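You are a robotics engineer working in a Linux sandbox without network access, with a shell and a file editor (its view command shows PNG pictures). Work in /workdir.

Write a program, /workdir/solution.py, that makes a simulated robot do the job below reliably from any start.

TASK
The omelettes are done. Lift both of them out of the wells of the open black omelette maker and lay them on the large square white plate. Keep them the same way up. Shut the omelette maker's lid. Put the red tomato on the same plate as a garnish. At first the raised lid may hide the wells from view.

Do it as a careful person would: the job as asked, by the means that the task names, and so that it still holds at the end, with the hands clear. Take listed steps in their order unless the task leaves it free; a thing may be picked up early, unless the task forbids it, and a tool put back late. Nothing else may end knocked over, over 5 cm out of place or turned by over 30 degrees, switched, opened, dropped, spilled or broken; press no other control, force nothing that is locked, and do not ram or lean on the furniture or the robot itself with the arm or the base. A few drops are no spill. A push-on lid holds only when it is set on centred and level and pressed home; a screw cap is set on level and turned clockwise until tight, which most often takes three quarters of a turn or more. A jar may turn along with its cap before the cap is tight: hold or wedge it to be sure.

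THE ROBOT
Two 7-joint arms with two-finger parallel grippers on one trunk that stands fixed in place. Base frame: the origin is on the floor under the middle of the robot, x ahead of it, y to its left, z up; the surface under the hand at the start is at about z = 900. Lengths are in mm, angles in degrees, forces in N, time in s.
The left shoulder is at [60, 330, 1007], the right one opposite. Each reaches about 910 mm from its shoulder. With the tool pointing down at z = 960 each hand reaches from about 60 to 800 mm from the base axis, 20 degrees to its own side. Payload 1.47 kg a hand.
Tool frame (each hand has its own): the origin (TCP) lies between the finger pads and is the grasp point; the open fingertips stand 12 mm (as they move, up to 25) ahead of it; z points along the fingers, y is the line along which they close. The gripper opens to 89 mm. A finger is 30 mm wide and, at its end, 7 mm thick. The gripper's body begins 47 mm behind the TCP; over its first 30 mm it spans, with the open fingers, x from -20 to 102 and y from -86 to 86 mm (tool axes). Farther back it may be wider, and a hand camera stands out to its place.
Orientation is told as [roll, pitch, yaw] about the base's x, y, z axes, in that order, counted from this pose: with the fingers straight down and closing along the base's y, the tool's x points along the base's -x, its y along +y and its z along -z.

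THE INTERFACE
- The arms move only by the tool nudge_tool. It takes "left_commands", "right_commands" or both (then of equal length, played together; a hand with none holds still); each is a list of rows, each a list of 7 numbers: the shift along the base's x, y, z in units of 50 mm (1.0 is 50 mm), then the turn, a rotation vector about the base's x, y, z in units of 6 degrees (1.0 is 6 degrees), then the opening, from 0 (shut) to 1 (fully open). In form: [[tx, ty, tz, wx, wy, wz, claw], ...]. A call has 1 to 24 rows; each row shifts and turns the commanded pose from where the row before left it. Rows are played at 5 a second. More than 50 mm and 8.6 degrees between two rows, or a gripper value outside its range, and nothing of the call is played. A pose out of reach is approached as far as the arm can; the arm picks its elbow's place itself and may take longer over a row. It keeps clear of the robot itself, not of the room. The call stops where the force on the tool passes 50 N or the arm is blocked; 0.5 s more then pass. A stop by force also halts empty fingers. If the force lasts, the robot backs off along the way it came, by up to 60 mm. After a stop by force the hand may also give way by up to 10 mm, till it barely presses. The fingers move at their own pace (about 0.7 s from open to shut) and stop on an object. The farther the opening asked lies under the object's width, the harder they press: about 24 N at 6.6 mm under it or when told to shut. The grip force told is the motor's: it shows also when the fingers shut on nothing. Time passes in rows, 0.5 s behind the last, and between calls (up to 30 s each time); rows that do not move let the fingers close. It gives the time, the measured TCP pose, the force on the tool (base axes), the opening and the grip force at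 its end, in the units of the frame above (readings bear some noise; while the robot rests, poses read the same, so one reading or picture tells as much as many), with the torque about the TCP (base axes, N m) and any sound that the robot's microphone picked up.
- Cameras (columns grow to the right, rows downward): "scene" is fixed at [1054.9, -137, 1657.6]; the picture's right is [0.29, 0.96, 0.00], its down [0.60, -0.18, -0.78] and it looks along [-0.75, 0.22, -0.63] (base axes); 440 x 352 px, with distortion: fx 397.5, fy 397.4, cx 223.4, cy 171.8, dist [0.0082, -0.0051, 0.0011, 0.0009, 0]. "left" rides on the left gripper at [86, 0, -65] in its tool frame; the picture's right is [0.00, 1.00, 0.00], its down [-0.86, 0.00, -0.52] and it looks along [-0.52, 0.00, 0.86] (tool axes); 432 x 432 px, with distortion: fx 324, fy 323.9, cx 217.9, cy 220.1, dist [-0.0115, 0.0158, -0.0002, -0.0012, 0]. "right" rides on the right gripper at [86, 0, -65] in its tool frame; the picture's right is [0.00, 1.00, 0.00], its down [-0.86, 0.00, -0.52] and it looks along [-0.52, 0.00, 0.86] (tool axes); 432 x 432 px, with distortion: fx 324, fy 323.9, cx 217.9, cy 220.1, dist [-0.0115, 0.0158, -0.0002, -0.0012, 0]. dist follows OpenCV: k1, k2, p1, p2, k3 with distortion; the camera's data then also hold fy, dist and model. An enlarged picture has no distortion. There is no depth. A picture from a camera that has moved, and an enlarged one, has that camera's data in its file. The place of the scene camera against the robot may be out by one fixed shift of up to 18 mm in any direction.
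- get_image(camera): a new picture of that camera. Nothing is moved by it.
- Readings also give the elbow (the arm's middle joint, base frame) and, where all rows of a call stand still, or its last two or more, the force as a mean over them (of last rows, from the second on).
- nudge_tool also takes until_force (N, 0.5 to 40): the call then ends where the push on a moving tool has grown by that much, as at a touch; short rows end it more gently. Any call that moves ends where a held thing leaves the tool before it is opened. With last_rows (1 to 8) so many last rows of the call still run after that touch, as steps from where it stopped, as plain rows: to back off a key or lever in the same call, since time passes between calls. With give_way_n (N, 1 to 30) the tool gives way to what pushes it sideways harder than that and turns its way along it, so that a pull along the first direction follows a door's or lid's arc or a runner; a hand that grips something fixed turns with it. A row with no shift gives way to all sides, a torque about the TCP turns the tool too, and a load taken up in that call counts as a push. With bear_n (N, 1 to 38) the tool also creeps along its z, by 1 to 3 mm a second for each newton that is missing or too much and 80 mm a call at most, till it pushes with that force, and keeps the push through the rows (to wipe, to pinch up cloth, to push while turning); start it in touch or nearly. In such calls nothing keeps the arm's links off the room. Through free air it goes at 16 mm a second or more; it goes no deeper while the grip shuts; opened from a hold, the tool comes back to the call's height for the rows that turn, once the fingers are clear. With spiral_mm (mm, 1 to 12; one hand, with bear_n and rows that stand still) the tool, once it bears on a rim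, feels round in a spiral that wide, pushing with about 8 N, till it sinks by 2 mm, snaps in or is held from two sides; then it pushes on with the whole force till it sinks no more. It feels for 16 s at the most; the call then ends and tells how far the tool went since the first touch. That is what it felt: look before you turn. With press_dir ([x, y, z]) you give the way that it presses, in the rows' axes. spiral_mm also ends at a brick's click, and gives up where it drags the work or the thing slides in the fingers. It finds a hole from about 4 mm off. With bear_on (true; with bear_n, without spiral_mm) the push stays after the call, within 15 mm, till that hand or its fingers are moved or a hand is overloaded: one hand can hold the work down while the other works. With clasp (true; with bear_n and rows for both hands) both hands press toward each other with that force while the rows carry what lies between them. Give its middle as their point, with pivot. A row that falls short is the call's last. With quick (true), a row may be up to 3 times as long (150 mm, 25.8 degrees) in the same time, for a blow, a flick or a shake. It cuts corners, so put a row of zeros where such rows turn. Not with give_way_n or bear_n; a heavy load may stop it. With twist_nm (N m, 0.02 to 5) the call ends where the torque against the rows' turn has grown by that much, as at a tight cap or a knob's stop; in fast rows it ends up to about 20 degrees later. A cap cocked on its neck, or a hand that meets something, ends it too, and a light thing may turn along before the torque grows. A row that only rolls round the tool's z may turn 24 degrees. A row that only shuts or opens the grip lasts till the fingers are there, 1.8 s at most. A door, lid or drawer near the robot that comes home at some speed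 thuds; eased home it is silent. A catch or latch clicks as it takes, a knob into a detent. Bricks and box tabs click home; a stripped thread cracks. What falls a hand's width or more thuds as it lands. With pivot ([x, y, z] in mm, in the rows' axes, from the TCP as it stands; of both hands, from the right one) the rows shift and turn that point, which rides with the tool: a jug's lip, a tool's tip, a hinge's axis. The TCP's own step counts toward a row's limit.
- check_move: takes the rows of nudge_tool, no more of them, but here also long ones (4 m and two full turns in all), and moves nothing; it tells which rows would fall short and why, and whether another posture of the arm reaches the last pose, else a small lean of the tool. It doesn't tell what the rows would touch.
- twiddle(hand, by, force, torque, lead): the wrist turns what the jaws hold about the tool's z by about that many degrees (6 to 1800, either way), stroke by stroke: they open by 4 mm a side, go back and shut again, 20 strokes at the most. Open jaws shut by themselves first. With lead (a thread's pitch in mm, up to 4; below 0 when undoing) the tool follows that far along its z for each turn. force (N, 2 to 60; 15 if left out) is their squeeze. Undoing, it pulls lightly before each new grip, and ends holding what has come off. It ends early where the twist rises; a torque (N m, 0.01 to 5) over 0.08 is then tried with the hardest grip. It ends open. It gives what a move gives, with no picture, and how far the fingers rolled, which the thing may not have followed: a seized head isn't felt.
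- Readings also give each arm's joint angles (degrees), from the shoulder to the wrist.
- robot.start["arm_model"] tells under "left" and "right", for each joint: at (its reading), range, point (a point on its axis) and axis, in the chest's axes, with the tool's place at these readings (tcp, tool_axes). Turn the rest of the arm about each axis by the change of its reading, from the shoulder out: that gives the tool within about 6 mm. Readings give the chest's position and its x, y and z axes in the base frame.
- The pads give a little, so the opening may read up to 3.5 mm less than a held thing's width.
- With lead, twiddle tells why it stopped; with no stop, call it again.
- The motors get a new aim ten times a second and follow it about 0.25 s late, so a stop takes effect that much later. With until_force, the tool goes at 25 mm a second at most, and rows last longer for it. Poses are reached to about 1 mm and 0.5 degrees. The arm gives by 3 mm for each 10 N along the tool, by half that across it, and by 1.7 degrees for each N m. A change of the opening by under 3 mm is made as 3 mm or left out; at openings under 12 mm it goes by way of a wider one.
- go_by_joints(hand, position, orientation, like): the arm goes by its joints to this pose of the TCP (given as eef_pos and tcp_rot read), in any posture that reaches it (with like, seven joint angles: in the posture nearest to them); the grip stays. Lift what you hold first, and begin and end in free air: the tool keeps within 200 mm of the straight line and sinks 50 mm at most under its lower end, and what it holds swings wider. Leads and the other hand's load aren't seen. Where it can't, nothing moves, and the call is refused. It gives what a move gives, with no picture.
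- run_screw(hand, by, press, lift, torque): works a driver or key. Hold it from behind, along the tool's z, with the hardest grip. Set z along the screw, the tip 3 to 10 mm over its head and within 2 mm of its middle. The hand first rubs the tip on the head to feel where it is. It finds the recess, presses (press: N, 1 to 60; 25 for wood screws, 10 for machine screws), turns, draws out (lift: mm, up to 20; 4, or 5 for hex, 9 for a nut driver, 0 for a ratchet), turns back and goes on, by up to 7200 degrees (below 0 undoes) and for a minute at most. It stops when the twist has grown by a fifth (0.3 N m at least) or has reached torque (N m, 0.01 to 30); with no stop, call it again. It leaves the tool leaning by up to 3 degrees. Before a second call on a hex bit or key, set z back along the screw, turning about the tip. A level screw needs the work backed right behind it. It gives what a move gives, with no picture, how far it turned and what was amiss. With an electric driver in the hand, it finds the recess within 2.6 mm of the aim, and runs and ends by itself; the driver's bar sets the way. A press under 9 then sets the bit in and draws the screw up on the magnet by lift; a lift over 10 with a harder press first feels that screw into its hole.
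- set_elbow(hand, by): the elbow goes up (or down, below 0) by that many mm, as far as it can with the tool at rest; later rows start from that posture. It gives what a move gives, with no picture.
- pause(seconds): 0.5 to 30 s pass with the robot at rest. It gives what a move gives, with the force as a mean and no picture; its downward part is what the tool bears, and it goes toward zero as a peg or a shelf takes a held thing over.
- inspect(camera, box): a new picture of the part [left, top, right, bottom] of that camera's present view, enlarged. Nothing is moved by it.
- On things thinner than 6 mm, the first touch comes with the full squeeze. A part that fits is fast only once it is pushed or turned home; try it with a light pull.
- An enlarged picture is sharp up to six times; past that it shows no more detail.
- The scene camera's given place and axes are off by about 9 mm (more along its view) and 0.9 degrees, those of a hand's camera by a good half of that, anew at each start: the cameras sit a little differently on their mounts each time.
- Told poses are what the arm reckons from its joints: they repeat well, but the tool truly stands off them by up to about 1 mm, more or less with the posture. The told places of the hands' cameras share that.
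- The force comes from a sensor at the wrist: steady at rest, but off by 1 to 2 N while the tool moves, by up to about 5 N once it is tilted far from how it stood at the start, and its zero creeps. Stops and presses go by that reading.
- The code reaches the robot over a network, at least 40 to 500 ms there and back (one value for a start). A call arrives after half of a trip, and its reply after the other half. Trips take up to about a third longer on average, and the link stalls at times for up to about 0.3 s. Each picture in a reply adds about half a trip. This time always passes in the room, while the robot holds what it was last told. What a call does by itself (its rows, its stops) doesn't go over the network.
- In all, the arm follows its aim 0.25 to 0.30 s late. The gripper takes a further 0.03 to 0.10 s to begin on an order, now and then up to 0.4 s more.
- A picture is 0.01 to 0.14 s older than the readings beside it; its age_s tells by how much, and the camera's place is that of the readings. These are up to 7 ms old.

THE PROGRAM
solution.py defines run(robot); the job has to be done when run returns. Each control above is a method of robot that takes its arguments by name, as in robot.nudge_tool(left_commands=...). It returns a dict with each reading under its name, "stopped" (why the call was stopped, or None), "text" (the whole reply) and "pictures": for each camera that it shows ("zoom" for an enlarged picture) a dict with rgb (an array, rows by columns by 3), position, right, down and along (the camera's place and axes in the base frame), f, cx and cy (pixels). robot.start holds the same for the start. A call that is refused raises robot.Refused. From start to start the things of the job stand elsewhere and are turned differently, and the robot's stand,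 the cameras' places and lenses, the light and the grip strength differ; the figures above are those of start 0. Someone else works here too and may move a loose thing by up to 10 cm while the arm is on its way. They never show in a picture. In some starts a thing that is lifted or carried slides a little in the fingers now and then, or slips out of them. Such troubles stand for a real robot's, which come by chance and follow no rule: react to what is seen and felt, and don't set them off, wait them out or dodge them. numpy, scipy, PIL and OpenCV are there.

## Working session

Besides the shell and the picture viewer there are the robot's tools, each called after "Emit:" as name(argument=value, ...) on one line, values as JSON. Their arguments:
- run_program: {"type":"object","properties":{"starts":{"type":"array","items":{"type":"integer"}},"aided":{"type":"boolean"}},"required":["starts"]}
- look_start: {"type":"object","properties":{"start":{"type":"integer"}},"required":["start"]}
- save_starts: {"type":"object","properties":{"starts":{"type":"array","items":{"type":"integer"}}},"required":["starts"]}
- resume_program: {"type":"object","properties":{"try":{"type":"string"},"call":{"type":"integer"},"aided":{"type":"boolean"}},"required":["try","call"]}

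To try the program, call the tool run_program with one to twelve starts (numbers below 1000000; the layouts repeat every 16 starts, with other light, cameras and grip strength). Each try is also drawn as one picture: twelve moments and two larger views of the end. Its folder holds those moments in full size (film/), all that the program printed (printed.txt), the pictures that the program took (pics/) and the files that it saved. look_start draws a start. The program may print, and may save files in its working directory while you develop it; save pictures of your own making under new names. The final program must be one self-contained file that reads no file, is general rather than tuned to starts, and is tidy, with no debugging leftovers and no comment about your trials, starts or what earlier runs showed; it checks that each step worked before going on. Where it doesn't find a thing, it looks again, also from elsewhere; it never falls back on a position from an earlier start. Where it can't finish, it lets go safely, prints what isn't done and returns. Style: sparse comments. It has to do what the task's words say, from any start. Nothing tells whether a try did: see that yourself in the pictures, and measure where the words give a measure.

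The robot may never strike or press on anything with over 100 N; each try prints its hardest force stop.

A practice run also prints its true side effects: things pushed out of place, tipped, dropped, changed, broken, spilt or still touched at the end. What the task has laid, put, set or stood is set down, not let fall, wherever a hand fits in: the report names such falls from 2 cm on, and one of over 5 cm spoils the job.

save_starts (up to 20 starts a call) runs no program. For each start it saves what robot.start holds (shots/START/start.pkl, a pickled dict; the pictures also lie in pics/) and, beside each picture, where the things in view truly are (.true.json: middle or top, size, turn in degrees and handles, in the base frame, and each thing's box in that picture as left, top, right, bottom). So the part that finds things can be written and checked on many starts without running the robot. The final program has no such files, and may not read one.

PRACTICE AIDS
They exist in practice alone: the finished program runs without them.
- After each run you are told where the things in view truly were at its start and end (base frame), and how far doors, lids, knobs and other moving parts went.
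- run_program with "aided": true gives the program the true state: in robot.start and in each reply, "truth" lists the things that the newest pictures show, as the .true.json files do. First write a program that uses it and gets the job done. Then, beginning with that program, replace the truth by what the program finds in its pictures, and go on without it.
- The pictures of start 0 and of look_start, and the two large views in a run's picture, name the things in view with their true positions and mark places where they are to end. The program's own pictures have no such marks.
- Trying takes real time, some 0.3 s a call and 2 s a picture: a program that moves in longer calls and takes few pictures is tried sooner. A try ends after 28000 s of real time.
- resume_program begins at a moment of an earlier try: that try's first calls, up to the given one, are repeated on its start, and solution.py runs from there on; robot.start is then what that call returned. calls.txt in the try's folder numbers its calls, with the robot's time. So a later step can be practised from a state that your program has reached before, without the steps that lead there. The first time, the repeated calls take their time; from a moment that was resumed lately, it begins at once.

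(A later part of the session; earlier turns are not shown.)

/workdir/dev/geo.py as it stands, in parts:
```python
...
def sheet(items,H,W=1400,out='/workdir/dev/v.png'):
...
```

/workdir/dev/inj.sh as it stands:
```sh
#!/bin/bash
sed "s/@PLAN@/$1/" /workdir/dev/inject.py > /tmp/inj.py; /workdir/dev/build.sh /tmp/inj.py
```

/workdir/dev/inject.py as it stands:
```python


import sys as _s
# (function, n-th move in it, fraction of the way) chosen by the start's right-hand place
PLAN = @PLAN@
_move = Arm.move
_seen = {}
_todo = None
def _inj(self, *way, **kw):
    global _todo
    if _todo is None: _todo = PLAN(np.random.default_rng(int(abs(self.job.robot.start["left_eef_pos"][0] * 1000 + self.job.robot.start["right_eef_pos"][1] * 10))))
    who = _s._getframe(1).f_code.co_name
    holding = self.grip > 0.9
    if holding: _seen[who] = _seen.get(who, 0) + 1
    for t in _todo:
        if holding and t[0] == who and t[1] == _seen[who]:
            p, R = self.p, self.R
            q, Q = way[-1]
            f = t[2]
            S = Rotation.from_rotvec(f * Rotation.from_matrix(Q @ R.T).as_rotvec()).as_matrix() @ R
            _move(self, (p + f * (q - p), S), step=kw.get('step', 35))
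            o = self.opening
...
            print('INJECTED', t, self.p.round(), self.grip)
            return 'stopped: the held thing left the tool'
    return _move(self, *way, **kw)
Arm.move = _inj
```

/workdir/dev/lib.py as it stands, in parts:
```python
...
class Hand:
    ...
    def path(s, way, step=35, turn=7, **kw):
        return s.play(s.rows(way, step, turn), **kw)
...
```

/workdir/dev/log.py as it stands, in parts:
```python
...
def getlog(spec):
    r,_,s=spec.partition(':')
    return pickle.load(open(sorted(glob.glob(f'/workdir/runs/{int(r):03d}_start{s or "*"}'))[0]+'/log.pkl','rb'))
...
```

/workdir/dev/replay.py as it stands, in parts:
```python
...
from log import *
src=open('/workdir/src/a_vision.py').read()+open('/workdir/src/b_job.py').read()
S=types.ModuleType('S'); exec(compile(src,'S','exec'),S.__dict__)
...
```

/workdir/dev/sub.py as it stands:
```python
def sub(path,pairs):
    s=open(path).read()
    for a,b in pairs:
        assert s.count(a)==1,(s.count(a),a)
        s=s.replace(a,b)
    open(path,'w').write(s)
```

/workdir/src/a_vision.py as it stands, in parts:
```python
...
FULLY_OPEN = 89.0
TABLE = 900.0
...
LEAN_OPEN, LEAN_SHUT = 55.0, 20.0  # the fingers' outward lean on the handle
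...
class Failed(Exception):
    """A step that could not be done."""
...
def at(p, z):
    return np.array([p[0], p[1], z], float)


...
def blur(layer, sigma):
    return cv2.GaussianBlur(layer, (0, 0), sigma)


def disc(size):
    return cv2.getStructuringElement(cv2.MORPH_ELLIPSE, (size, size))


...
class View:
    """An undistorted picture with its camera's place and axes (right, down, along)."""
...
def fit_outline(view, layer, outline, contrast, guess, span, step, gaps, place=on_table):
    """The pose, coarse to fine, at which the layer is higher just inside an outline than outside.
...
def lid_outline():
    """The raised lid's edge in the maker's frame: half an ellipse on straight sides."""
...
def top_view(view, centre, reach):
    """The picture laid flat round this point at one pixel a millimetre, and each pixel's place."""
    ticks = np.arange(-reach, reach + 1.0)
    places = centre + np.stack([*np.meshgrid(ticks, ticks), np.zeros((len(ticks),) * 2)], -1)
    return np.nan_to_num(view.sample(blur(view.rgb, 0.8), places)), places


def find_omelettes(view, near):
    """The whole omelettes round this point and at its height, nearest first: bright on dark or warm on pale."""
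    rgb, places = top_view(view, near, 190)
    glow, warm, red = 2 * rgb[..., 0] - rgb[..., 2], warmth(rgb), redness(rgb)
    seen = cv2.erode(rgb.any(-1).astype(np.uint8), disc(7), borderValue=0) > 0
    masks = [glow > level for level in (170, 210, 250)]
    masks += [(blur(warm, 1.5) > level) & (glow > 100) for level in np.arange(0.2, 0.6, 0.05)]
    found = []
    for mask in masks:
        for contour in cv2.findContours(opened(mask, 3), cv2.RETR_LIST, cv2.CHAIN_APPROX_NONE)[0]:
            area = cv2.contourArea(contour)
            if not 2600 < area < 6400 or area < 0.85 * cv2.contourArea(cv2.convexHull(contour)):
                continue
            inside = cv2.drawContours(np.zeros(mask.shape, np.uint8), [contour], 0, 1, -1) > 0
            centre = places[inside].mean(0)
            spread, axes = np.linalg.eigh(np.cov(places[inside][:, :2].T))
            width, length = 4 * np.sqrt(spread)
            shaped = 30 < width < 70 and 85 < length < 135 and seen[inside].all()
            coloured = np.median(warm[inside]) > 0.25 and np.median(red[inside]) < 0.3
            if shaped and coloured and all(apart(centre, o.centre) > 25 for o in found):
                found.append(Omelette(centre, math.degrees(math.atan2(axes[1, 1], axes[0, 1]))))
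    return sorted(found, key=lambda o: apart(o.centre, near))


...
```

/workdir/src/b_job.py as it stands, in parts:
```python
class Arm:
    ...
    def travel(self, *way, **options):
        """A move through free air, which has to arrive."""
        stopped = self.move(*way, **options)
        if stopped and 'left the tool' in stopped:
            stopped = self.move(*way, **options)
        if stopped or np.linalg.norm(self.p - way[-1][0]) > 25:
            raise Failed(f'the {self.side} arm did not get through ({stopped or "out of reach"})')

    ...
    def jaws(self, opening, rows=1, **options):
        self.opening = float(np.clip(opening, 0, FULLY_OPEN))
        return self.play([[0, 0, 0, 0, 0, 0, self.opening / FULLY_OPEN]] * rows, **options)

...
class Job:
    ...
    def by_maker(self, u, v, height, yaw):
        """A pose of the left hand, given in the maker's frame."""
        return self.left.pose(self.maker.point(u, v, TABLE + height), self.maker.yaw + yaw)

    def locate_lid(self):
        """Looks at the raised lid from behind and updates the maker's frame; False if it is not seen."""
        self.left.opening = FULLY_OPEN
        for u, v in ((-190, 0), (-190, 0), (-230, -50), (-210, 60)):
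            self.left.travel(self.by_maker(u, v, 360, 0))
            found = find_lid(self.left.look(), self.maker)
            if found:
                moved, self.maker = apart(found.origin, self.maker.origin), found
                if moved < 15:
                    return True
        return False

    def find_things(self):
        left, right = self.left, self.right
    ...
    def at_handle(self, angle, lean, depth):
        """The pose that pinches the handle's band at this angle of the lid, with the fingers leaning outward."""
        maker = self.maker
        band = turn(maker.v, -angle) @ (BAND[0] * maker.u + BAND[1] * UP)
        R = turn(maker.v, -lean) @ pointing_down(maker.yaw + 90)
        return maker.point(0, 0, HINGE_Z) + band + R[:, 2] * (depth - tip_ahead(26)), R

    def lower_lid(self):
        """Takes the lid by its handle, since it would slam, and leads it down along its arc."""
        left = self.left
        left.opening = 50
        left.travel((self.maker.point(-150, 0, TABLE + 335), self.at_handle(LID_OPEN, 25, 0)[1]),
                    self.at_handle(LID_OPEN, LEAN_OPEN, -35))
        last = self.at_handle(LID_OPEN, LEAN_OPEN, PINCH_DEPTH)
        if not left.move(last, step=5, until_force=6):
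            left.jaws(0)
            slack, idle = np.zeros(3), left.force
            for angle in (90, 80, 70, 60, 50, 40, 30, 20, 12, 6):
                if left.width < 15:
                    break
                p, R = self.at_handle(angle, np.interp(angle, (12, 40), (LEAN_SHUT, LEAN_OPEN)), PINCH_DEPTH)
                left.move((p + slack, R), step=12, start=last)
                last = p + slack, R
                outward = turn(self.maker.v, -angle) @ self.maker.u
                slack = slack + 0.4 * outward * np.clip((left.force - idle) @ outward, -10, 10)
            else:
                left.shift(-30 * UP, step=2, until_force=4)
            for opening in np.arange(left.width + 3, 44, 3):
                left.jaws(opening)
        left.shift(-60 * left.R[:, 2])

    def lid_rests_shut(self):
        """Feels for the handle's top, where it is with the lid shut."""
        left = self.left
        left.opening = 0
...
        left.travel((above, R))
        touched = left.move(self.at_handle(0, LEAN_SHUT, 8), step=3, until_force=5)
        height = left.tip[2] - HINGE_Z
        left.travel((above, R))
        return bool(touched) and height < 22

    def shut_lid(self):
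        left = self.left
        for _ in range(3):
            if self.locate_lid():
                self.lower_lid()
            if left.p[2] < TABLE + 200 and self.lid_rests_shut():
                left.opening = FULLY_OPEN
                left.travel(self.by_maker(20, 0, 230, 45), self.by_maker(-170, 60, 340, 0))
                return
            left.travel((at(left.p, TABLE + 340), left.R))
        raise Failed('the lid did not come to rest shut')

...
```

```bash
cd /workdir; python dev/log.py 28:47 26 50 | cut -c1-150; python - <<'E'
import sys; sys.path[:0]=['/workdir/dev']
from log import getlog; from geo import sheet
items=[]
for s in (47,50):
    L=getlog(f'28:{s}')
    idx=[i for i,e in enumerate(L) if e[0]=='get_image'][-6:]
    items+=[(f'{s} {i}',next(iter(L[i][2]['pictures'].values()))['rgb']) for i in idx]
sheet(items,400)
E
```

```text
26 48.9 l jaws<_inj [564.7  40.6 994.7] [  -0.   -0. -155.] F [-0.2 -0.2  0. ] w 27.5 g 0.0  
27 50.0 l jaws<serve_omelette [564.7  40.6 994.7] [  -0.   -0. -155.] F [-0.2 -0.3  0.1] w 39.6 g 0.0  
28 51.5 l _inj<shift [ 564.7   40.9 1001.5] [  -0.   -0. -155.] F [-0.2  0.   0. ] w 51.7 g 0.1  
29 52.5 l _inj<travel [ 564.6   40.7 1025.4] [   0.   -0. -155.] F [0.1 0.  0.1] w 51.7 g 0.1  
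30 54.4 l _inj<travel [ 563.7   16.  1040.5] [  0.   0. 168.] F [-0.4 -0.4  0.5] w 51.7 g 0.1  
31 get_image {'camera': 'right'} ['watch_plate']
32 56.8 l _inj<travel [ 565.5   40.2 1024. ] [   0.   -0. -155.] F [-0.1 -0.2  0.1] w 67.7 g 0.0  
33 get_image {'camera': 'left'} ['sight_omelette']
34 58.5 l _inj<travel [ 582.5   20.7 1024.6] [  -0.   -0. -178.] F [-0.5 -0.4 -0.3] w 67.7 g 0.1  
35 get_image {'camera': 'left'} ['sight_omelette']
36 59.8 l _inj<travel [ 582.3   20.1 1080.1] [   0.    0. -178.] F [ 0.1 -0.5 -0.7] w 67.7 g 0.1  
37 get_image {'camera': 'left'} ['sight_omelette']
38 61.3 l _inj<travel [ 619.1  -48.5 1090.7] [   7.   10. -177.] F [-0.6  0.5 -0.2] w 67.7 g 0.0  
39 get_image {'camera': 'left'} ['sight_omelette']
40 63.6 l _inj<travel [ 643.6   68.7 1088.7] [   2.    4. -177.] F [-0.7 -0.3 -0.5] w 67.7 g 0.0  
41 get_image {'camera': 'left'} ['sight_omelette']
42 66.3 l _inj<travel [ 560.3  -88.  1090.8] [   6.    6. -178.] F [-0.6  0.3  0.3] w 67.7 g 0.1  
43 get_image {'camera': 'left'} ['sight_omelette']
44 67.6 l jaws<let_go [ 560.5  -87.7 1090.4] [   6.    6. -178.] F [-0.6  0.1 -0.2] w 87.7 g 0.1  
45 68.5 l _inj<let_go [ 560.5  -87.7 1090.4] [   6.    6. -178.] F [-0.5  0.   0. ] w 87.7 g 0.0  
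46 69.4 r jaws<let_go [ 256.1 -272.7 1260. ] [15.  1. -5.] F [ 0.1  0.  -0.3] w 88.7 g 0.1  
47 70.5 r _inj<let_go [ 256.1 -272.7 1260. ] [15.  1. -5.] F [ 0.   0.1 -0.2] w 88.7 g 0.1  
```

View /workdir/dev/v.png

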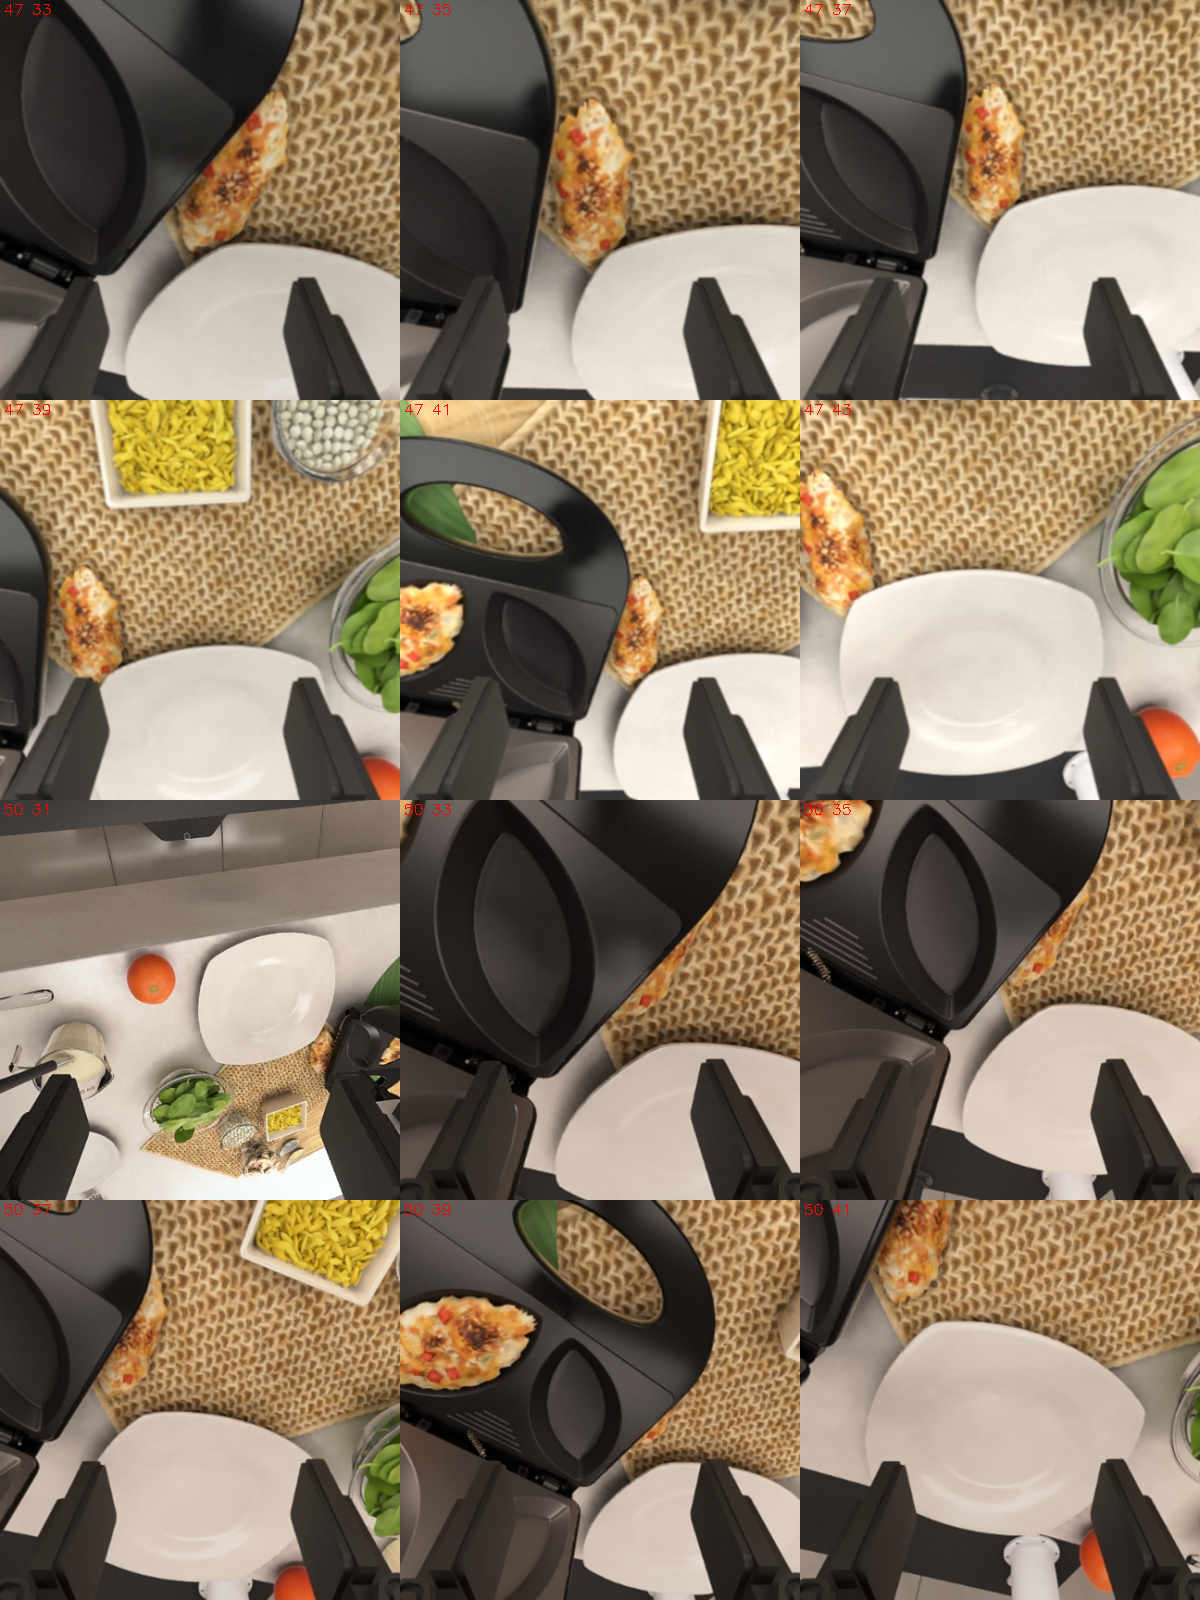

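```bash
cd /workdir; cat > dev/mat.py <<'E'
import sys; sys.path[:0]=['/workdir/dev','/workdir/src']
from log import getlog; from geo import sheet
from a_vision import *
items=[]
for s,i,near in ((47,35,(578,26,914)),(47,39,(578,26,914)),(50,41,(601,46,914)),(50,31,(601,46,914))):
    L=getlog(f'28:{s}')
    v=View(next(iter(L[i][2]['pictures'].values())))
    rgb,pl=top_view(v,np.array(near,float),110)
    r,g,b=rgb.transpose(2,0,1)
    def show(x,lo,hi): return cv2.applyColorMap(np.uint8(np.clip((x-lo)/(hi-lo),0,1)*255),cv2.COLORMAP_JET)[...,::-1].copy()
    items+=[(f'{s} {i}',np.uint8(rgb)),('glow 200-400',show(blur(2*r-b,3),200,400)),('r-g 0-80',show(blur(r-g,3),0,80)),('r-b',show(blur(r-b,3),40,180)),('r min',show(cv2.morphologyEx(r,cv2.MORPH_OPEN,disc(9)),100,255))]
sheet(items,240)
E
python dev/mat.py; sed -n 1,200p dev/geo.py | grep -n "def sheet" -A14
```

```text
30:def sheet(items,H,W=1400,out='/workdir/dev/v.png'):
31-    ims=[]
32-    for n,im in items:
33-        if im.ndim==2: im=np.dstack([im]*3)
34-        im=im[:,:,::-1].astype(np.uint8)
35-        im=cv2.resize(im,(int(im.shape[1]*H/im.shape[0]),H),interpolation=cv2.INTER_AREA if H<im.shape[0] else cv2.INTER_CUBIC)
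36-        im=np.ascontiguousarray(im); cv2.putText(im,str(n),(3,14),0,0.5,(0,0,255),1); ims.append(im)
37-    rows=[[]]
38-    for im in ims:
39-        if rows[-1] and sum(i.shape[1] for i in rows[-1])+im.shape[1]>W: rows.append([])
40-        rows[-1].append(im)
41-    rows=[np.hstack(r) for r in rows]; w=max(r.shape[1] for r in rows)
42-    cv2.imwrite(out,np.vstack([np.pad(r,((0,0),(0,w-r.shape[1]),(0,0))) for r in rows]))
```

View /workdir/dev/v.png

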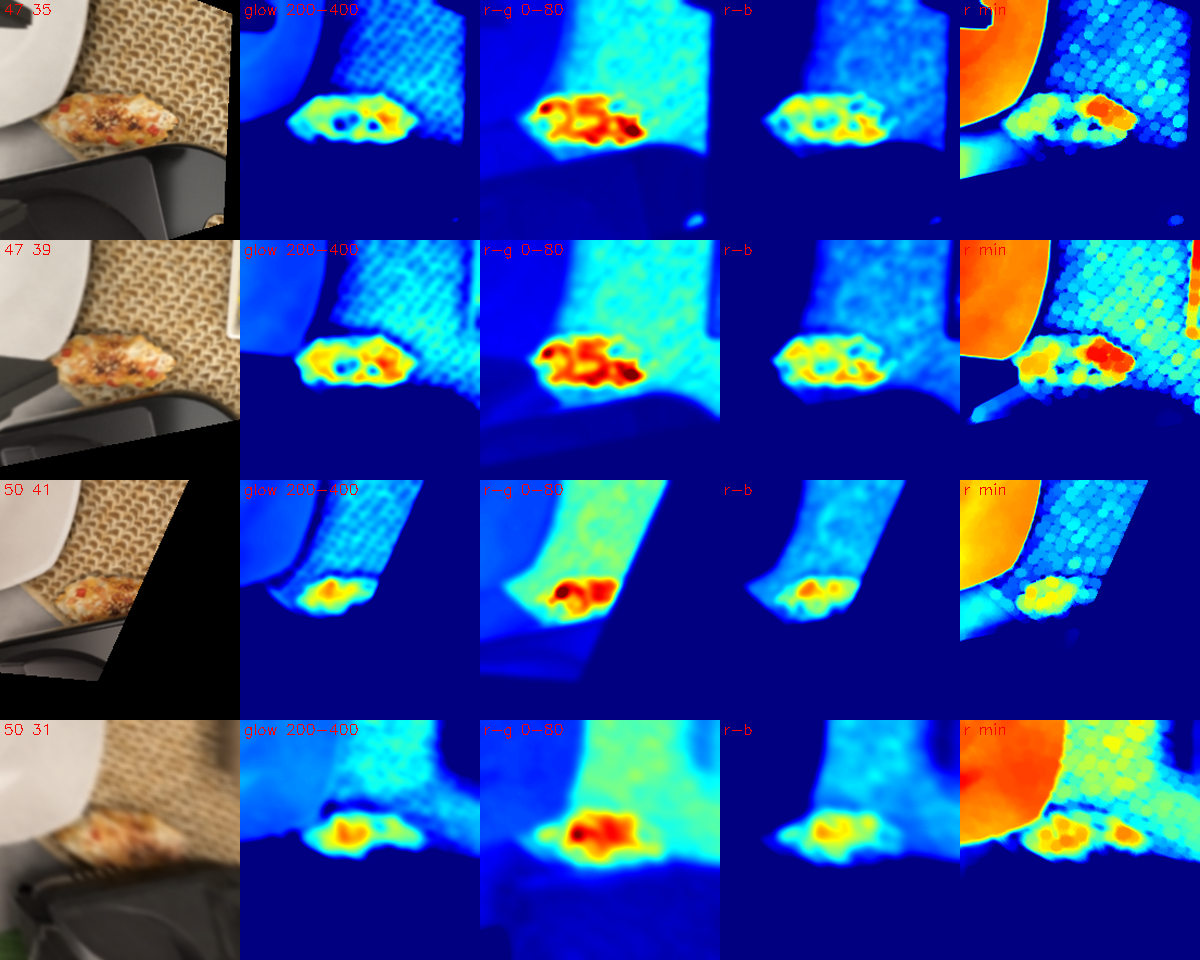

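```bash
cd /workdir; python dev/log.py 28:46 86 142 | cut -c1-150 | head -42; python - <<'E'
import sys; sys.path[:0]=['/workdir/dev','/workdir/src']
from log import getlog
import a_vision as A, numpy as np
for s,M in ((46,(518,228)),(49,(518,178))):
    L=getlog(f'28:{s}'); out=[]
    for i,e in enumerate(L):
        if e[0]=='get_image' and 'locate_lid' in e[3]:
            v=A.View(e[2]['pictures']['left'])
            d=-np.log(np.clip(v.rgb.max(-1),40,140))
            out.append((i,round(float(A.fit_outline(v,d,A.lid_outline(),0.6,(*M,-12.8),(120,120,24),(8,10,8),(12,6,3,2,1.5,1.5))[1]),2)))
    print(s,out)
E
```

```text
86 187.5 l jaws<lower_lid [ 465.5  237.8 1161. ] [-55.  -0.  78.] F [ 2.9 -2.   0.3] w 26.0 g 27.5  
87 189.2 l _inj<lower_lid [ 495.5  230.7 1164.7] [-54.  -0.  78.] F [-1.8 -1.2  1.3] w 26.9 g 27.5  
88 190.8 l _inj<lower_lid [ 530.5  223.8 1163. ] [-54.  -0.  78.] F [-0.7 -2.3 -0.9] w 27.7 g 27.6  
89 192.7 l _inj<lower_lid [ 565.3  216.7 1155.5] [-55.  -0.  78.] F [ 1.5 -3.5  0.2] w 27.7 g 27.9  
90 194.2 l _inj<lower_lid [ 582.3  213.  1149.6] [-55.  -0.  78.] F [ 2.2 -3.3  2.3] w 27.2 g 27.7  
91 195.9 l jaws<_inj [ 582.4  213.  1148.3] [-55.  -0.  78.] F [ 1.8 -2.7 -0.6] w 48.7 g 0.3  THUD
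92 197.5 l jaws<_inj [ 582.4  213.  1148.4] [-55.  -0.  78.] F [ 1.9 -2.8 -0.7] w 0.0 g 17.9  
93 199.0 l jaws<lower_lid [ 582.4  213.  1148.4] [-55.  -0.  78.] F [ 1.9 -2.9 -0.6] w 3.9 g 0.1  
94 200.3 l jaws<lower_lid [ 582.4  213.  1148.4] [-55.  -0.  78.] F [ 1.9 -2.9 -0.6] w 5.9 g 0.0  
95 201.6 l jaws<lower_lid [ 582.4  213.  1148.4] [-55.  -0.  78.] F [ 1.9 -2.9 -0.6] w 8.1 g 0.0  
96 203.5 l jaws<lower_lid [ 582.4  213.  1148.4] [-55.  -0.  78.] F [ 1.9 -2.9 -0.6] w 12.0 g 0.1  
97 205.2 l jaws<lower_lid [ 582.4  213.  1148.4] [-55.  -0.  78.] F [ 1.9 -2.8 -0.6] w 14.8 g 0.0  
98 207.1 l jaws<lower_lid [ 582.4  213.1 1148.4] [-55.  -0.  78.] F [ 1.9 -2.9 -0.6] w 17.9 g 0.0  
99 208.8 l jaws<lower_lid [ 582.4  213.1 1148.4] [-55.  -0.  78.] F [ 1.9 -2.8 -0.7] w 20.7 g 0.1  
100 210.7 l jaws<lower_lid [ 582.4  213.  1148.4] [-55.  -0.  78.] F [ 1.9 -2.8 -0.7] w 24.1 g 0.0  
101 212.5 l jaws<lower_lid [ 582.4  213.  1148.4] [-55.  -0.  78.] F [ 1.9 -2.8 -0.7] w 26.9 g 0.0  
102 213.8 l jaws<lower_lid [ 582.4  213.  1148.4] [-55.  -0.  78.] F [ 2.  -2.8 -0.7] w 30.0 g 0.1  
103 215.1 l jaws<lower_lid [ 582.4  213.  1148.4] [-55.  -0.  78.] F [ 1.9 -2.9 -0.6] w 32.8 g 0.0  
104 216.9 l jaws<lower_lid [ 582.4  213.  1148.4] [-55.  -0.  78.] F [ 1.8 -2.9 -0.6] w 36.1 g 0.1  
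105 218.6 l jaws<lower_lid [ 582.4  213.1 1148.4] [-55.  -0.  78.] F [ 1.9 -2.9 -0.7] w 38.9 g 0.1  
106 220.4 l jaws<lower_lid [ 582.4  213.1 1148.4] [-55.  -0.  78.] F [ 1.9 -2.9 -0.5] w 42.0 g 0.0  
107 222.0 l _inj<shift [ 533.4  222.8 1182.4] [-55.  -0.  78.] F [ 1.9 -2.4 -0.8] w 42.0 g 0.0  
108 223.5 l _inj<travel [ 533.7  223.4 1239.8] [-55.  -0.  78.] F [ 2.3 -2.6 -0.6] w 42.0 g 0.0  
109 227.6 l _inj<travel [ 329.6  265.8 1260.3] [ -0.   0. -12.] F [-0.1 -0.1  0.1] w 88.8 g 0.0  
110 get_image {'camera': 'left'} ['locate_lid']
111 229.9 l _inj<travel [ 329.7  265.4 1259.5] [  0.   0. -12.] F [ 0.1  0.5 -0.3] w 88.8 g 0.0  
112 get_image {'camera': 'left'} ['locate_lid']
113 232.8 l _inj<travel [ 278.2  182.  1260. ] [ 0. -0. 12.] F [-0.3  0.3 -0.6] w 88.8 g 0.0  
114 get_image {'camera': 'left'} ['locate_lid']
115 235.4 l _inj<travel [ 242.9  215.3 1259.1] [-0. -0. 20.] F [ 0.1 -0.5  0.2] w 88.8 g 0.0  
116 get_image {'camera': 'left'} ['locate_lid']
117 237.9 l _inj<travel [ 242.9  215.5 1240.5] [-0. -0. 20.] F [ 0.1 -0.1 -0.1] w 88.8 g 0.1  
118 239.4 l _inj<travel [ 283.   166.6 1261. ] [ 0.  0. 20.] F [0.2 0.  0.3] w 88.8 g 0.0  
119 get_image {'camera': 'left'} ['locate_lid']
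120 245.3 l _inj<travel [ 380.5  182.2 1187.3] [-55.  -0. 116.] F [ 2.1 -1.5  0.1] w 50.1 g 0.2  
121 248.3 l _inj<lower_lid [ 416.2  198.8 1160.9] [-55.   0. 115.] F [ 2.5 -1.3 -0.1] w 50.1 g 0.0  
122 250.1 l jaws<lower_lid [ 416.   198.5 1161.3] [-55.   0. 115.] F [ 2.5 -1.4  0. ] w 0.0 g 22.3  
123 251.5 l jaws<lower_lid [ 416.   198.5 1161.3] [-55.   0. 115.] F [ 2.5 -1.2  0. ] w 3.9 g 0.1  
124 253.4 l jaws<lower_lid [ 416.   198.5 1161.3] [-55.   0. 115.] F [ 2.5 -1.3  0. ] w 5.9 g 0.0  
125 255.2 l jaws<lower_lid [ 416.   198.5 1161.3] [-55.   0. 115.] F [ 2.4 -1.2  0. ] w 8.1 g 0.1  
126 256.6 l jaws<lower_lid [ 416.   198.5 1161.3] [-55.   0. 115.] F [ 2.5 -1.3  0. ] w 12.0 g 0.1  
127 258.5 l jaws<lower_lid [ 416.   198.5 1161.3] [-55.   0. 115.] F [ 2.5 -1.4  0. ] w 14.8 g 0.2  
46 [(6, 0.63), (83, 0.6), (110, 0.38), (112, 0.39), (114, 0.53), (116, 0.27), (119, 0.46)]
49 [(4, 0.49), (86, 0.5), (113, 0.34), (115, 0.37), (117, 0.37), (119, 0.41), (122, 0.35), (124, 0.33), (126, 0.38), (128, 0.41)]
```

```bash
cd /workdir; python - <<'E'
import sys; sys.path[:0]=['dev']
from sub import sub
sub('src/a_vision.py',[
("""for level in np.arange(0.2, 0.6, 0.05)]
""","""for level in np.arange(0.2, 0.6, 0.05)]
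    masks += [blur(glow, 3) > level for level in range(230, 340, 15)]
"""),
("nearest first: bright on dark or warm on pale.","nearest first: brighter or warmer than their ground."),
])
sub('src/b_job.py',[
("""            for opening in np.arange(left.width + 3, 44, 3):
                left.jaws(opening)
""","""                for opening in np.arange(left.width + 3, 44, 3):
                    left.jaws(opening)
"""),
("""        left.opening = 0
        above, R = self.at_handle(0, LEAN_SHUT, -45)
        left.travel((above, R))
""","""        if left.p[2] > TABLE + 200:
            left.travel((at(left.p, TABLE + 340), left.R), self.by_maker(110, 0, 300, 90))
        left.opening = 0
        above, R = self.at_handle(0, LEAN_SHUT, -45)
        left.travel((above, R))
"""),
("return bool(touched) and height < 22","return bool(touched) and 9 < height < 22"),
("""            if left.p[2] < TABLE + 200 and self.lid_rests_shut():
""","""            if self.lid_rests_shut():
"""),
("""            left.travel((at(left.p, TABLE + 340), left.R))
        raise Failed('the lid did""","""            left.travel(self.by_maker(110, 0, 300, 90), self.by_maker(-60, 0, 345, 60))
        raise Failed('the lid did"""),
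("""        self.left.opening = FULLY_OPEN
        for u, v in ((-190, 0), (-190, 0), (-230, -50), (-210, 60)):""","""        self.left.opening, before = FULLY_OPEN, self.maker
        for u, v in ((-190, 0), (-190, 0), (-230, -50), (-210, 60)):"""),
("""                if moved < 15:
                    return True
        return False
""","""                if moved < 15:
                    return True
        self.maker = before
        return False
"""),
])
E
dev/inj.sh "lambda r: [('lower_lid',int(r.choice([1,4,5])),0.2)]"
sed -i "s/self.jaws(self.width + 22, 2); self.jaws(o)/self.jaws(self.width + 22, 2); (who == 'lower_lid') and _move(self, (self.p - 45 * self.R[:, 2], self.R)); self.jaws(o)/" dev/inject.py; dev/inj.sh "lambda r: [('lower_lid',int(r.choice([1,4])),0.2)]"
```

```text
(no output)
```

Emit:
run_program(starts=[45,46,49])

```text
start 45: the program ran to its end; ended at 203 s after 100 calls; force stops 0; side effects: omelette maker was pushed out of place; parsley bunch was pushed out of place; picture: runs/029_start45/film.png
truly, at the start (base frame, mm): omelette middle [625.0, 162.0, 948.0]; square dinner plate middle [496.0, -35.0, 915.0], turned 89.0 degrees; omelette middle [648.0, 262.0, 948.0]; omelette maker lid middle [539.0, 233.0, 1038.0], turned to 99.0 degrees (shut 0.0, open 99.0); tomato middle [425.0, -215.0, 934.0]; omelette maker switch middle [519.0, 238.0, 1032.0], turned to -11.0 degrees (shut -11.0, open 11.0); spinach leaf middle [596.0, -177.0, 979.0], turned -167.0 degrees; spinach leaf middle [609.0, -184.0, 975.0], turned -8.0 degrees
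truly, at the end (base frame, mm): omelette middle [509.0, -75.0, 919.0]; square dinner plate middle [496.0, -35.0, 915.0], turned 89.0 degrees; omelette middle [509.0, -1.0, 919.0]; omelette maker lid middle [460.0, 288.0, 1039.0], turned to 99.0 degrees (shut 0.0, open 99.0); tomato middle [447.0, -45.0, 942.0]; omelette maker switch middle [439.0, 292.0, 1033.0], turned to -11.0 degrees (shut -11.0, open 11.0); omelette maker middle [589.0, 261.0, 930.0], turned 78.0 degrees; parsley bunch middle [566.0, 456.0, 955.0], turned 104.0 degrees; small whisk middle [477.0, -379.0, 982.0], turned 91.0 degrees; leaf-shaped mat middle [593.0, 411.0, 901.0], its own corners [[798.0, 250.0, 902.0], [746.0, 490.0, 901.0], [507.0, 595.0, 901.0], [470.0, 257.0, 901.0]], 100% lying open; measuring jug middle [496.0, -365.0, 941.0], turned -112.0 degrees; omelette maker cord middle [478.0, 559.0, 917.0]; spinach leaf middle [596.0, -177.0, 979.0], turned -167.0 degrees; spinach leaf middle [621.0, -215.0, 984.0], turned 131.0 degrees; spinach leaf middle [604.0, -203.0, 968.0], turned -20.0 degrees; spinach leaf middle [609.0, -184.0, 975.0], turned -8.0 degrees
truly, parts that move: omelette maker lid turns from 0 (shut) to 99 (open) degrees: 99 at the start, 97.6 to 99 on the way, 99 at the end; omelette maker switch turns from -11 (shut) to 11 (open) degrees: -11 at the start, -11 to -11 on the way, -11 at the end
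INJECTED ('lower_lid', 1, 0.2) [ 489.  242. 1189.] 22.7
Both omelettes and the tomato are on the plate, and the lid is shut.

start 46: the program ran to its end; ended at 236 s after 105 calls; force stops 0; side effects: none; picture: runs/029_start46/film.png
truly, at the start (base frame, mm): omelette middle [575.0, 162.0, 948.0]; square dinner plate middle [450.0, -35.0, 915.0], turned 87.0 degrees; omelette middle [598.0, 262.0, 948.0]; omelette maker lid middle [489.0, 233.0, 1038.0], turned to 99.0 degrees (shut 0.0, open 99.0); tomato middle [372.0, -207.0, 934.0]; omelette maker switch middle [469.0, 238.0, 1032.0], turned to -11.0 degrees (shut -11.0, open 11.0); spinach leaf middle [546.0, -177.0, 979.0], turned -167.0 degrees; spinach leaf middle [559.0, -184.0, 975.0], turned -8.0 degrees; spinach leaf middle [564.0, -185.0, 970.0], turned -38.0 degrees; spinach leaf middle [554.0, -203.0, 968.0], turned -20.0 degrees; spinach leaf middle [553.0, -179.0, 954.0], turned 68.0 degrees; spinach leaf middle [571.0, -215.0, 984.0], turned 131.0 degrees; spinach leaf middle [595.0, -179.0, 988.0], turned -95.0 degrees; spinach leaf middle [578.0, -153.0, 958.0], turned -119.0 degrees; spinach leaf middle [588.0, -189.0, 978.0], turned -87.0 degrees; spinach leaf middle [598.0, -159.0, 971.0], turned 100.0 degrees
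truly, at the end (base frame, mm): omelette middle [467.0, -72.0, 919.0]; square dinner plate middle [450.0, -35.0, 915.0], turned 87.0 degrees; omelette middle [468.0, 3.0, 920.0]; omelette maker lid middle [606.0, 209.0, 970.0], turned to -0.0 degrees (shut 0.0, open 99.0); tomato middle [404.0, -32.0, 942.0]; omelette maker switch middle [604.0, 210.0, 991.0], turned to -11.0 degrees (shut -11.0, open 11.0); small whisk middle [427.0, -379.0, 982.0], turned 91.0 degrees; parsley bunch middle [566.0, 443.0, 962.0], turned 90.0 degrees; measuring jug middle [446.0, -365.0, 941.0], turned -112.0 degrees; leaf-shaped mat middle [546.0, 408.0, 901.0], its own corners [[761.0, 250.0, 902.0], [696.0, 491.0, 901.0], [455.0, 594.0, 901.0], [426.0, 242.0, 901.0]], 100% lying open; spinach leaf middle [546.0, -177.0, 979.0], turned -167.0 degrees; omelette maker cord middle [473.0, 528.0, 917.0]; omelette maker middle [623.0, 205.0, 932.0], turned 76.0 degrees; spinach leaf middle [571.0, -215.0, 984.0], turned 131.0 degrees; spinach leaf middle [554.0, -203.0, 968.0], turned -20.0 degrees; spinach leaf middle [559.0, -184.0, 975.0], turned -8.0 degrees
truly, parts that move: omelette maker lid turns from 0 (shut) to 99 (open) degrees: 99 at the start, -0 to 99 on the way, -0 at the end; omelette maker switch turns from -11 (shut) to 11 (open) degrees: -11 at the start, -11 to -11 on the way, -11 at the end
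69 ['jaws', '_inj'] heard : thud
INJECTED ('lower_lid', 4, 0.2) [ 537.  224. 1179.] 17.2
Both omelettes and the tomato are on the plate, and the lid is shut.

start 49: the program ran to its end; ended at 255 s after 126 calls; force stops 0; side effects: none; picture: runs/029_start49/film.png
truly, at the start (base frame, mm): omelette middle [575.0, 112.0, 948.0]; square dinner plate middle [446.0, -84.0, 915.0], turned 89.0 degrees; omelette middle [598.0, 212.0, 948.0]; omelette maker lid middle [489.0, 184.0, 1038.0], turned to 99.0 degrees (shut 0.0, open 99.0); tomato middle [387.0, -262.0, 934.0]; omelette maker switch middle [469.0, 188.0, 1032.0], turned to -11.0 degrees (shut -11.0, open 11.0); spinach leaf middle [546.0, -227.0, 979.0], turned -167.0 degrees; omelette maker middle [620.0, 154.0, 933.0], turned 77.0 degrees; spinach leaf middle [559.0, -234.0, 975.0], turned -8.0 degrees; spinach leaf middle [564.0, -235.0, 970.0], turned -38.0 degrees; spinach leaf middle [553.0, -229.0, 954.0], turned 68.0 degrees; spinach leaf middle [554.0, -253.0, 968.0], turned -20.0 degrees; spinach leaf middle [578.0, -203.0, 958.0], turned -119.0 degrees; parsley bunch middle [565.0, 393.0, 962.0], turned 90.0 degrees; spinach leaf middle [595.0, -229.0, 988.0], turned -95.0 degrees; spinach leaf middle [571.0, -265.0, 984.0], turned 131.0 degrees
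truly, at the end (base frame, mm): omelette middle [461.0, -125.0, 919.0]; square dinner plate middle [446.0, -84.0, 915.0], turned 89.0 degrees; omelette middle [460.0, -51.0, 919.0]; omelette maker lid middle [607.0, 159.0, 970.0], turned to -0.0 degrees (shut 0.0, open 99.0); tomato middle [398.0, -99.0, 941.0]; omelette maker switch middle [605.0, 160.0, 991.0], turned to -11.0 degrees (shut -11.0, open 11.0); small whisk middle [427.0, -429.0, 982.0], turned 91.0 degrees; parsley bunch middle [565.0, 393.0, 962.0], turned 90.0 degrees; leaf-shaped mat middle [545.0, 358.0, 901.0], its own corners [[761.0, 200.0, 902.0], [696.0, 441.0, 901.0], [455.0, 545.0, 901.0], [424.0, 193.0, 901.0]], 100% lying open; measuring jug middle [447.0, -415.0, 941.0], turned -112.0 degrees; omelette maker cord middle [473.0, 477.0, 917.0]; omelette maker middle [623.0, 155.0, 932.0], turned 78.0 degrees; spinach leaf middle [546.0, -227.0, 979.0], turned -167.0 degrees; spinach leaf middle [571.0, -265.0, 984.0], turned 131.0 degrees; spinach leaf middle [554.0, -253.0, 968.0], turned -20.0 degrees; spinach leaf middle [559.0, -234.0, 975.0], turned -8.0 degrees
truly, parts that move: omelette maker lid turns from 0 (shut) to 99 (open) degrees: 99 at the start, -0 to 99 on the way, -0 at the end; omelette maker switch turns from -11 (shut) to 11 (open) degrees: -11 at the start, -11 to -11 on the way, -11 at the end
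INJECTED ('lower_lid', 1, 0.2) [ 440.  191. 1188.] 22.2
89 ['jaws', 'lower_lid'] heard : thud
Both omelettes and the tomato are on the plate, and the lid is shut.
```

```bash
cd /workdir; python dev/log.py 29:45 58 82 | cut -c1-170; echo; python dev/log.py 29:49 60 78 | cut -c1-170; ls runs/029_start45/film
```

```text
58 120.8 l _inj<travel [ 383.1  266.2 1260.3] [ -0.  -0. -13.] F [ 0.  -0.3 -0.1] w 88.7 g 0.0  
59 get_image {'camera': 'left'} ['locate_lid']
60 126.2 l _inj<travel [ 480.5  242.9 1188.6] [-55.   0.  78.] F [ 1.5 -1.2  0.7] w 49.7 g 0.0  
61 129.2 l _inj<lower_lid [ 519.3  235.5 1161. ] [-55.  -0.  78.] F [ 1.9 -0.5  0.6] w 49.7 g 0.0  
62 130.7 l jaws<lower_lid [ 518.2  235.4 1161.4] [-55.  -0.  77.] F [ 1.2 -0.8  0.9] w 25.9 g 28.0  
63 131.9 l _inj<lower_lid [ 523.3  233.9 1162.5] [-54.  -0.  77.] F [-1.9  0.7  2.4] w 25.9 g 27.4  
64 133.8 l jaws<_inj [ 523.2  234.  1162.5] [-54.  -0.  77.] F [ 1.4 -0.9  0.7] w 47.5 g 0.1  
65 135.2 l _inj<lower_lid [ 488.7  242.1 1188.6] [-55.   0.  78.] F [ 2.  -0.9  1.2] w 47.5 g 0.1  
66 136.7 l jaws<_inj [ 489.   242.  1188.6] [-55.   0.  78.] F [ 1.5 -0.9  0.8] w 0.0 g 22.7  
67 138.0 l _inj<shift [ 440.7  251.8 1222.7] [-55.   0.  78.] F [ 1.6 -0.8  0.8] w 0.0 g 22.3  
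68 141.3 l _inj<travel [ 674.5  200.9 1201.4] [-17.   0.  77.] F [ 1.  -0.6  0.1] w 0.0 g 22.3  
69 144.2 l _inj<travel [ 743.7  185.5 1026.5] [-20.   0.  78.] F [ 0.7 -0.6  0.5] w 0.0 g 22.4  
70 148.9 l _inj<lid_rests_shut [763.4 182.5 988.5] [-21.  -0.  78.] F [ 1.  -0.7  0.3] w 0.0 g 22.8 nd): the arm was blocked (forearm  
71 150.1 l _inj<travel [ 743.2  187.2 1026.4] [-20.  -0.  78.] F [ 0.8 -0.7  0. ] w 0.0 g 22.2  
72 154.6 l _inj<travel [ 414.6  318.5 1240. ] [ 0.  0. -6.] F [ 0.1 -0.5 -0.2] w 88.7 g 0.1  
73 get_image {'camera': 'right'} ['watch_plate']
74 157.1 r _inj<travel [ 371.  -216.9 1200.6] [  0.   0. -25.] F [-0.2  0.6 -0.6] w 88.7 g 0.0  
75 get_image {'camera': 'right'} ['take_tomato']
76 160.9 r _inj<travel [ 422.8 -216.4 1149.2] [  -0.    0. -100.] F [ 0.  -0.2  0. ] w 88.7 g 0.0  
77 get_image {'camera': 'right'} ['take_tomato']
78 163.1 r _inj<travel [ 423.8 -212.3 1115.8] [   0.   -0. -120.] F [-0.3 -0.2 -0.4] w 88.7 g 0.1  
79 167.2 r _inj<take_tomato [ 423.6 -213.6 1038.2] [   0.    0. -120.] F [-0.1  0.1  0. ] w 88.7 g 0.0  
80 get_image {'camera': 'right'} ['take_tomato']
81 170.5 r _inj<take_tomato [ 424.6 -215.3  995.6] [   0.    0. -120.] F [ 0.1  0.1 -0.4] w 88.7 g 0.0  
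82 get_image {'camera': 'right'} ['take_tomato']

60 130.2 l _inj<travel [ 430.6  191.2 1188.4] [-55.   0.  80.] F [-0.9  0.6 -0.3] w 49.9 g 0.1  
61 133.1 l _inj<lower_lid [ 470.3  185.9 1161.2] [-55.   0.  80.] F [-0.9  0.5 -0.3] w 49.9 g 0.1  
62 135.3 l jaws<lower_lid [ 470.6  185.5 1160.4] [-55.  -0.  80.] F [-1.3 -0.1 -1.6] w 26.4 g 27.8  
63 136.4 l _inj<lower_lid [ 475.4  185.4 1161.5] [-54.  -0.  79.] F [-3.1  2.  -1.2] w 26.1 g 27.9  
64 138.6 l jaws<_inj [ 476.   184.3 1162.5] [-55.   0.  80.] F [-0.5  0.2 -0.4] w 47.6 g 0.1  
65 139.9 l _inj<lower_lid [ 439.4  191.2 1187.7] [-55.   0.  80.] F [-0.9  0.2 -0.5] w 47.6 g 0.1  
66 141.3 l jaws<_inj [ 439.5  191.4 1188. ] [-55.   0.  80.] F [-1.1  0.4 -0.2] w 0.0 g 22.2  
67 142.6 l _inj<shift [ 391.7  200.4 1222.3] [-55.   0.  80.] F [-0.6  0.1 -0.4] w 0.0 g 22.6  
68 145.1 l _inj<travel [ 625.8  157.1 1202.8] [-12.   1.  80.] F [-1.5 -0.1  1.4] w 0.0 g 23.2  
69 147.2 l _inj<travel [ 696.5  144.9 1024.2] [-20.   0.  80.] F [-0.4  0.3 -0.9] w 0.0 g 23.0  
70 151.6 l _inj<lid_rests_shut [714.2 140.5 979.9] [-20.   0.  80.] F [-0.6  0.2  1.2] w 0.0 g 22.6  
71 153.1 l _inj<travel [ 696.   144.5 1027.4] [-20.   0.  80.] F [-0.3  0.4  0.1] w 0.0 g 22.7  
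72 156.3 l _inj<travel [ 459.2  187.3 1244.9] [ 0. -0. 50.] F [-0.3  0.2 -0.7] w 0.0 g 22.4  
73 158.9 l _inj<travel [ 333.   211.3 1259.8] [ -0.   0. -10.] F [-0.4  0.5 -0.5] w 88.7 g 0.1  
74 get_image {'camera': 'left'} ['locate_lid']
75 164.3 l _inj<travel [ 433.3  193.  1188.8] [-55.   0.  79.] F [-0.4  0.8 -0.5] w 49.9 g 0.1  
76 167.2 l _inj<lower_lid [ 472.4  187.7 1161.3] [-55.   0.  79.] F [-1.2  0.6 -0.3] w 49.9 g 0.0  
77 169.4 l jaws<lower_lid [ 473.   188.2 1160.8] [-54.   0.  79.] F [-0.4  1.7 -2.6] w 26.1 g 27.2  
78 170.9 l _inj<lower_lid [ 503.5  181.8 1166.1] [-54.   0.  79.] F [-3.9  2.  -5. ] w 26.7 g 27.6  
00_0s.png
01_21s.png
02_31s.png
03_54s.png
04_65s.png
05_84s.png
06_96s.png
07_118s.png
08_134s.png
09_157s.png
10_177s.png
11_203s.png
```

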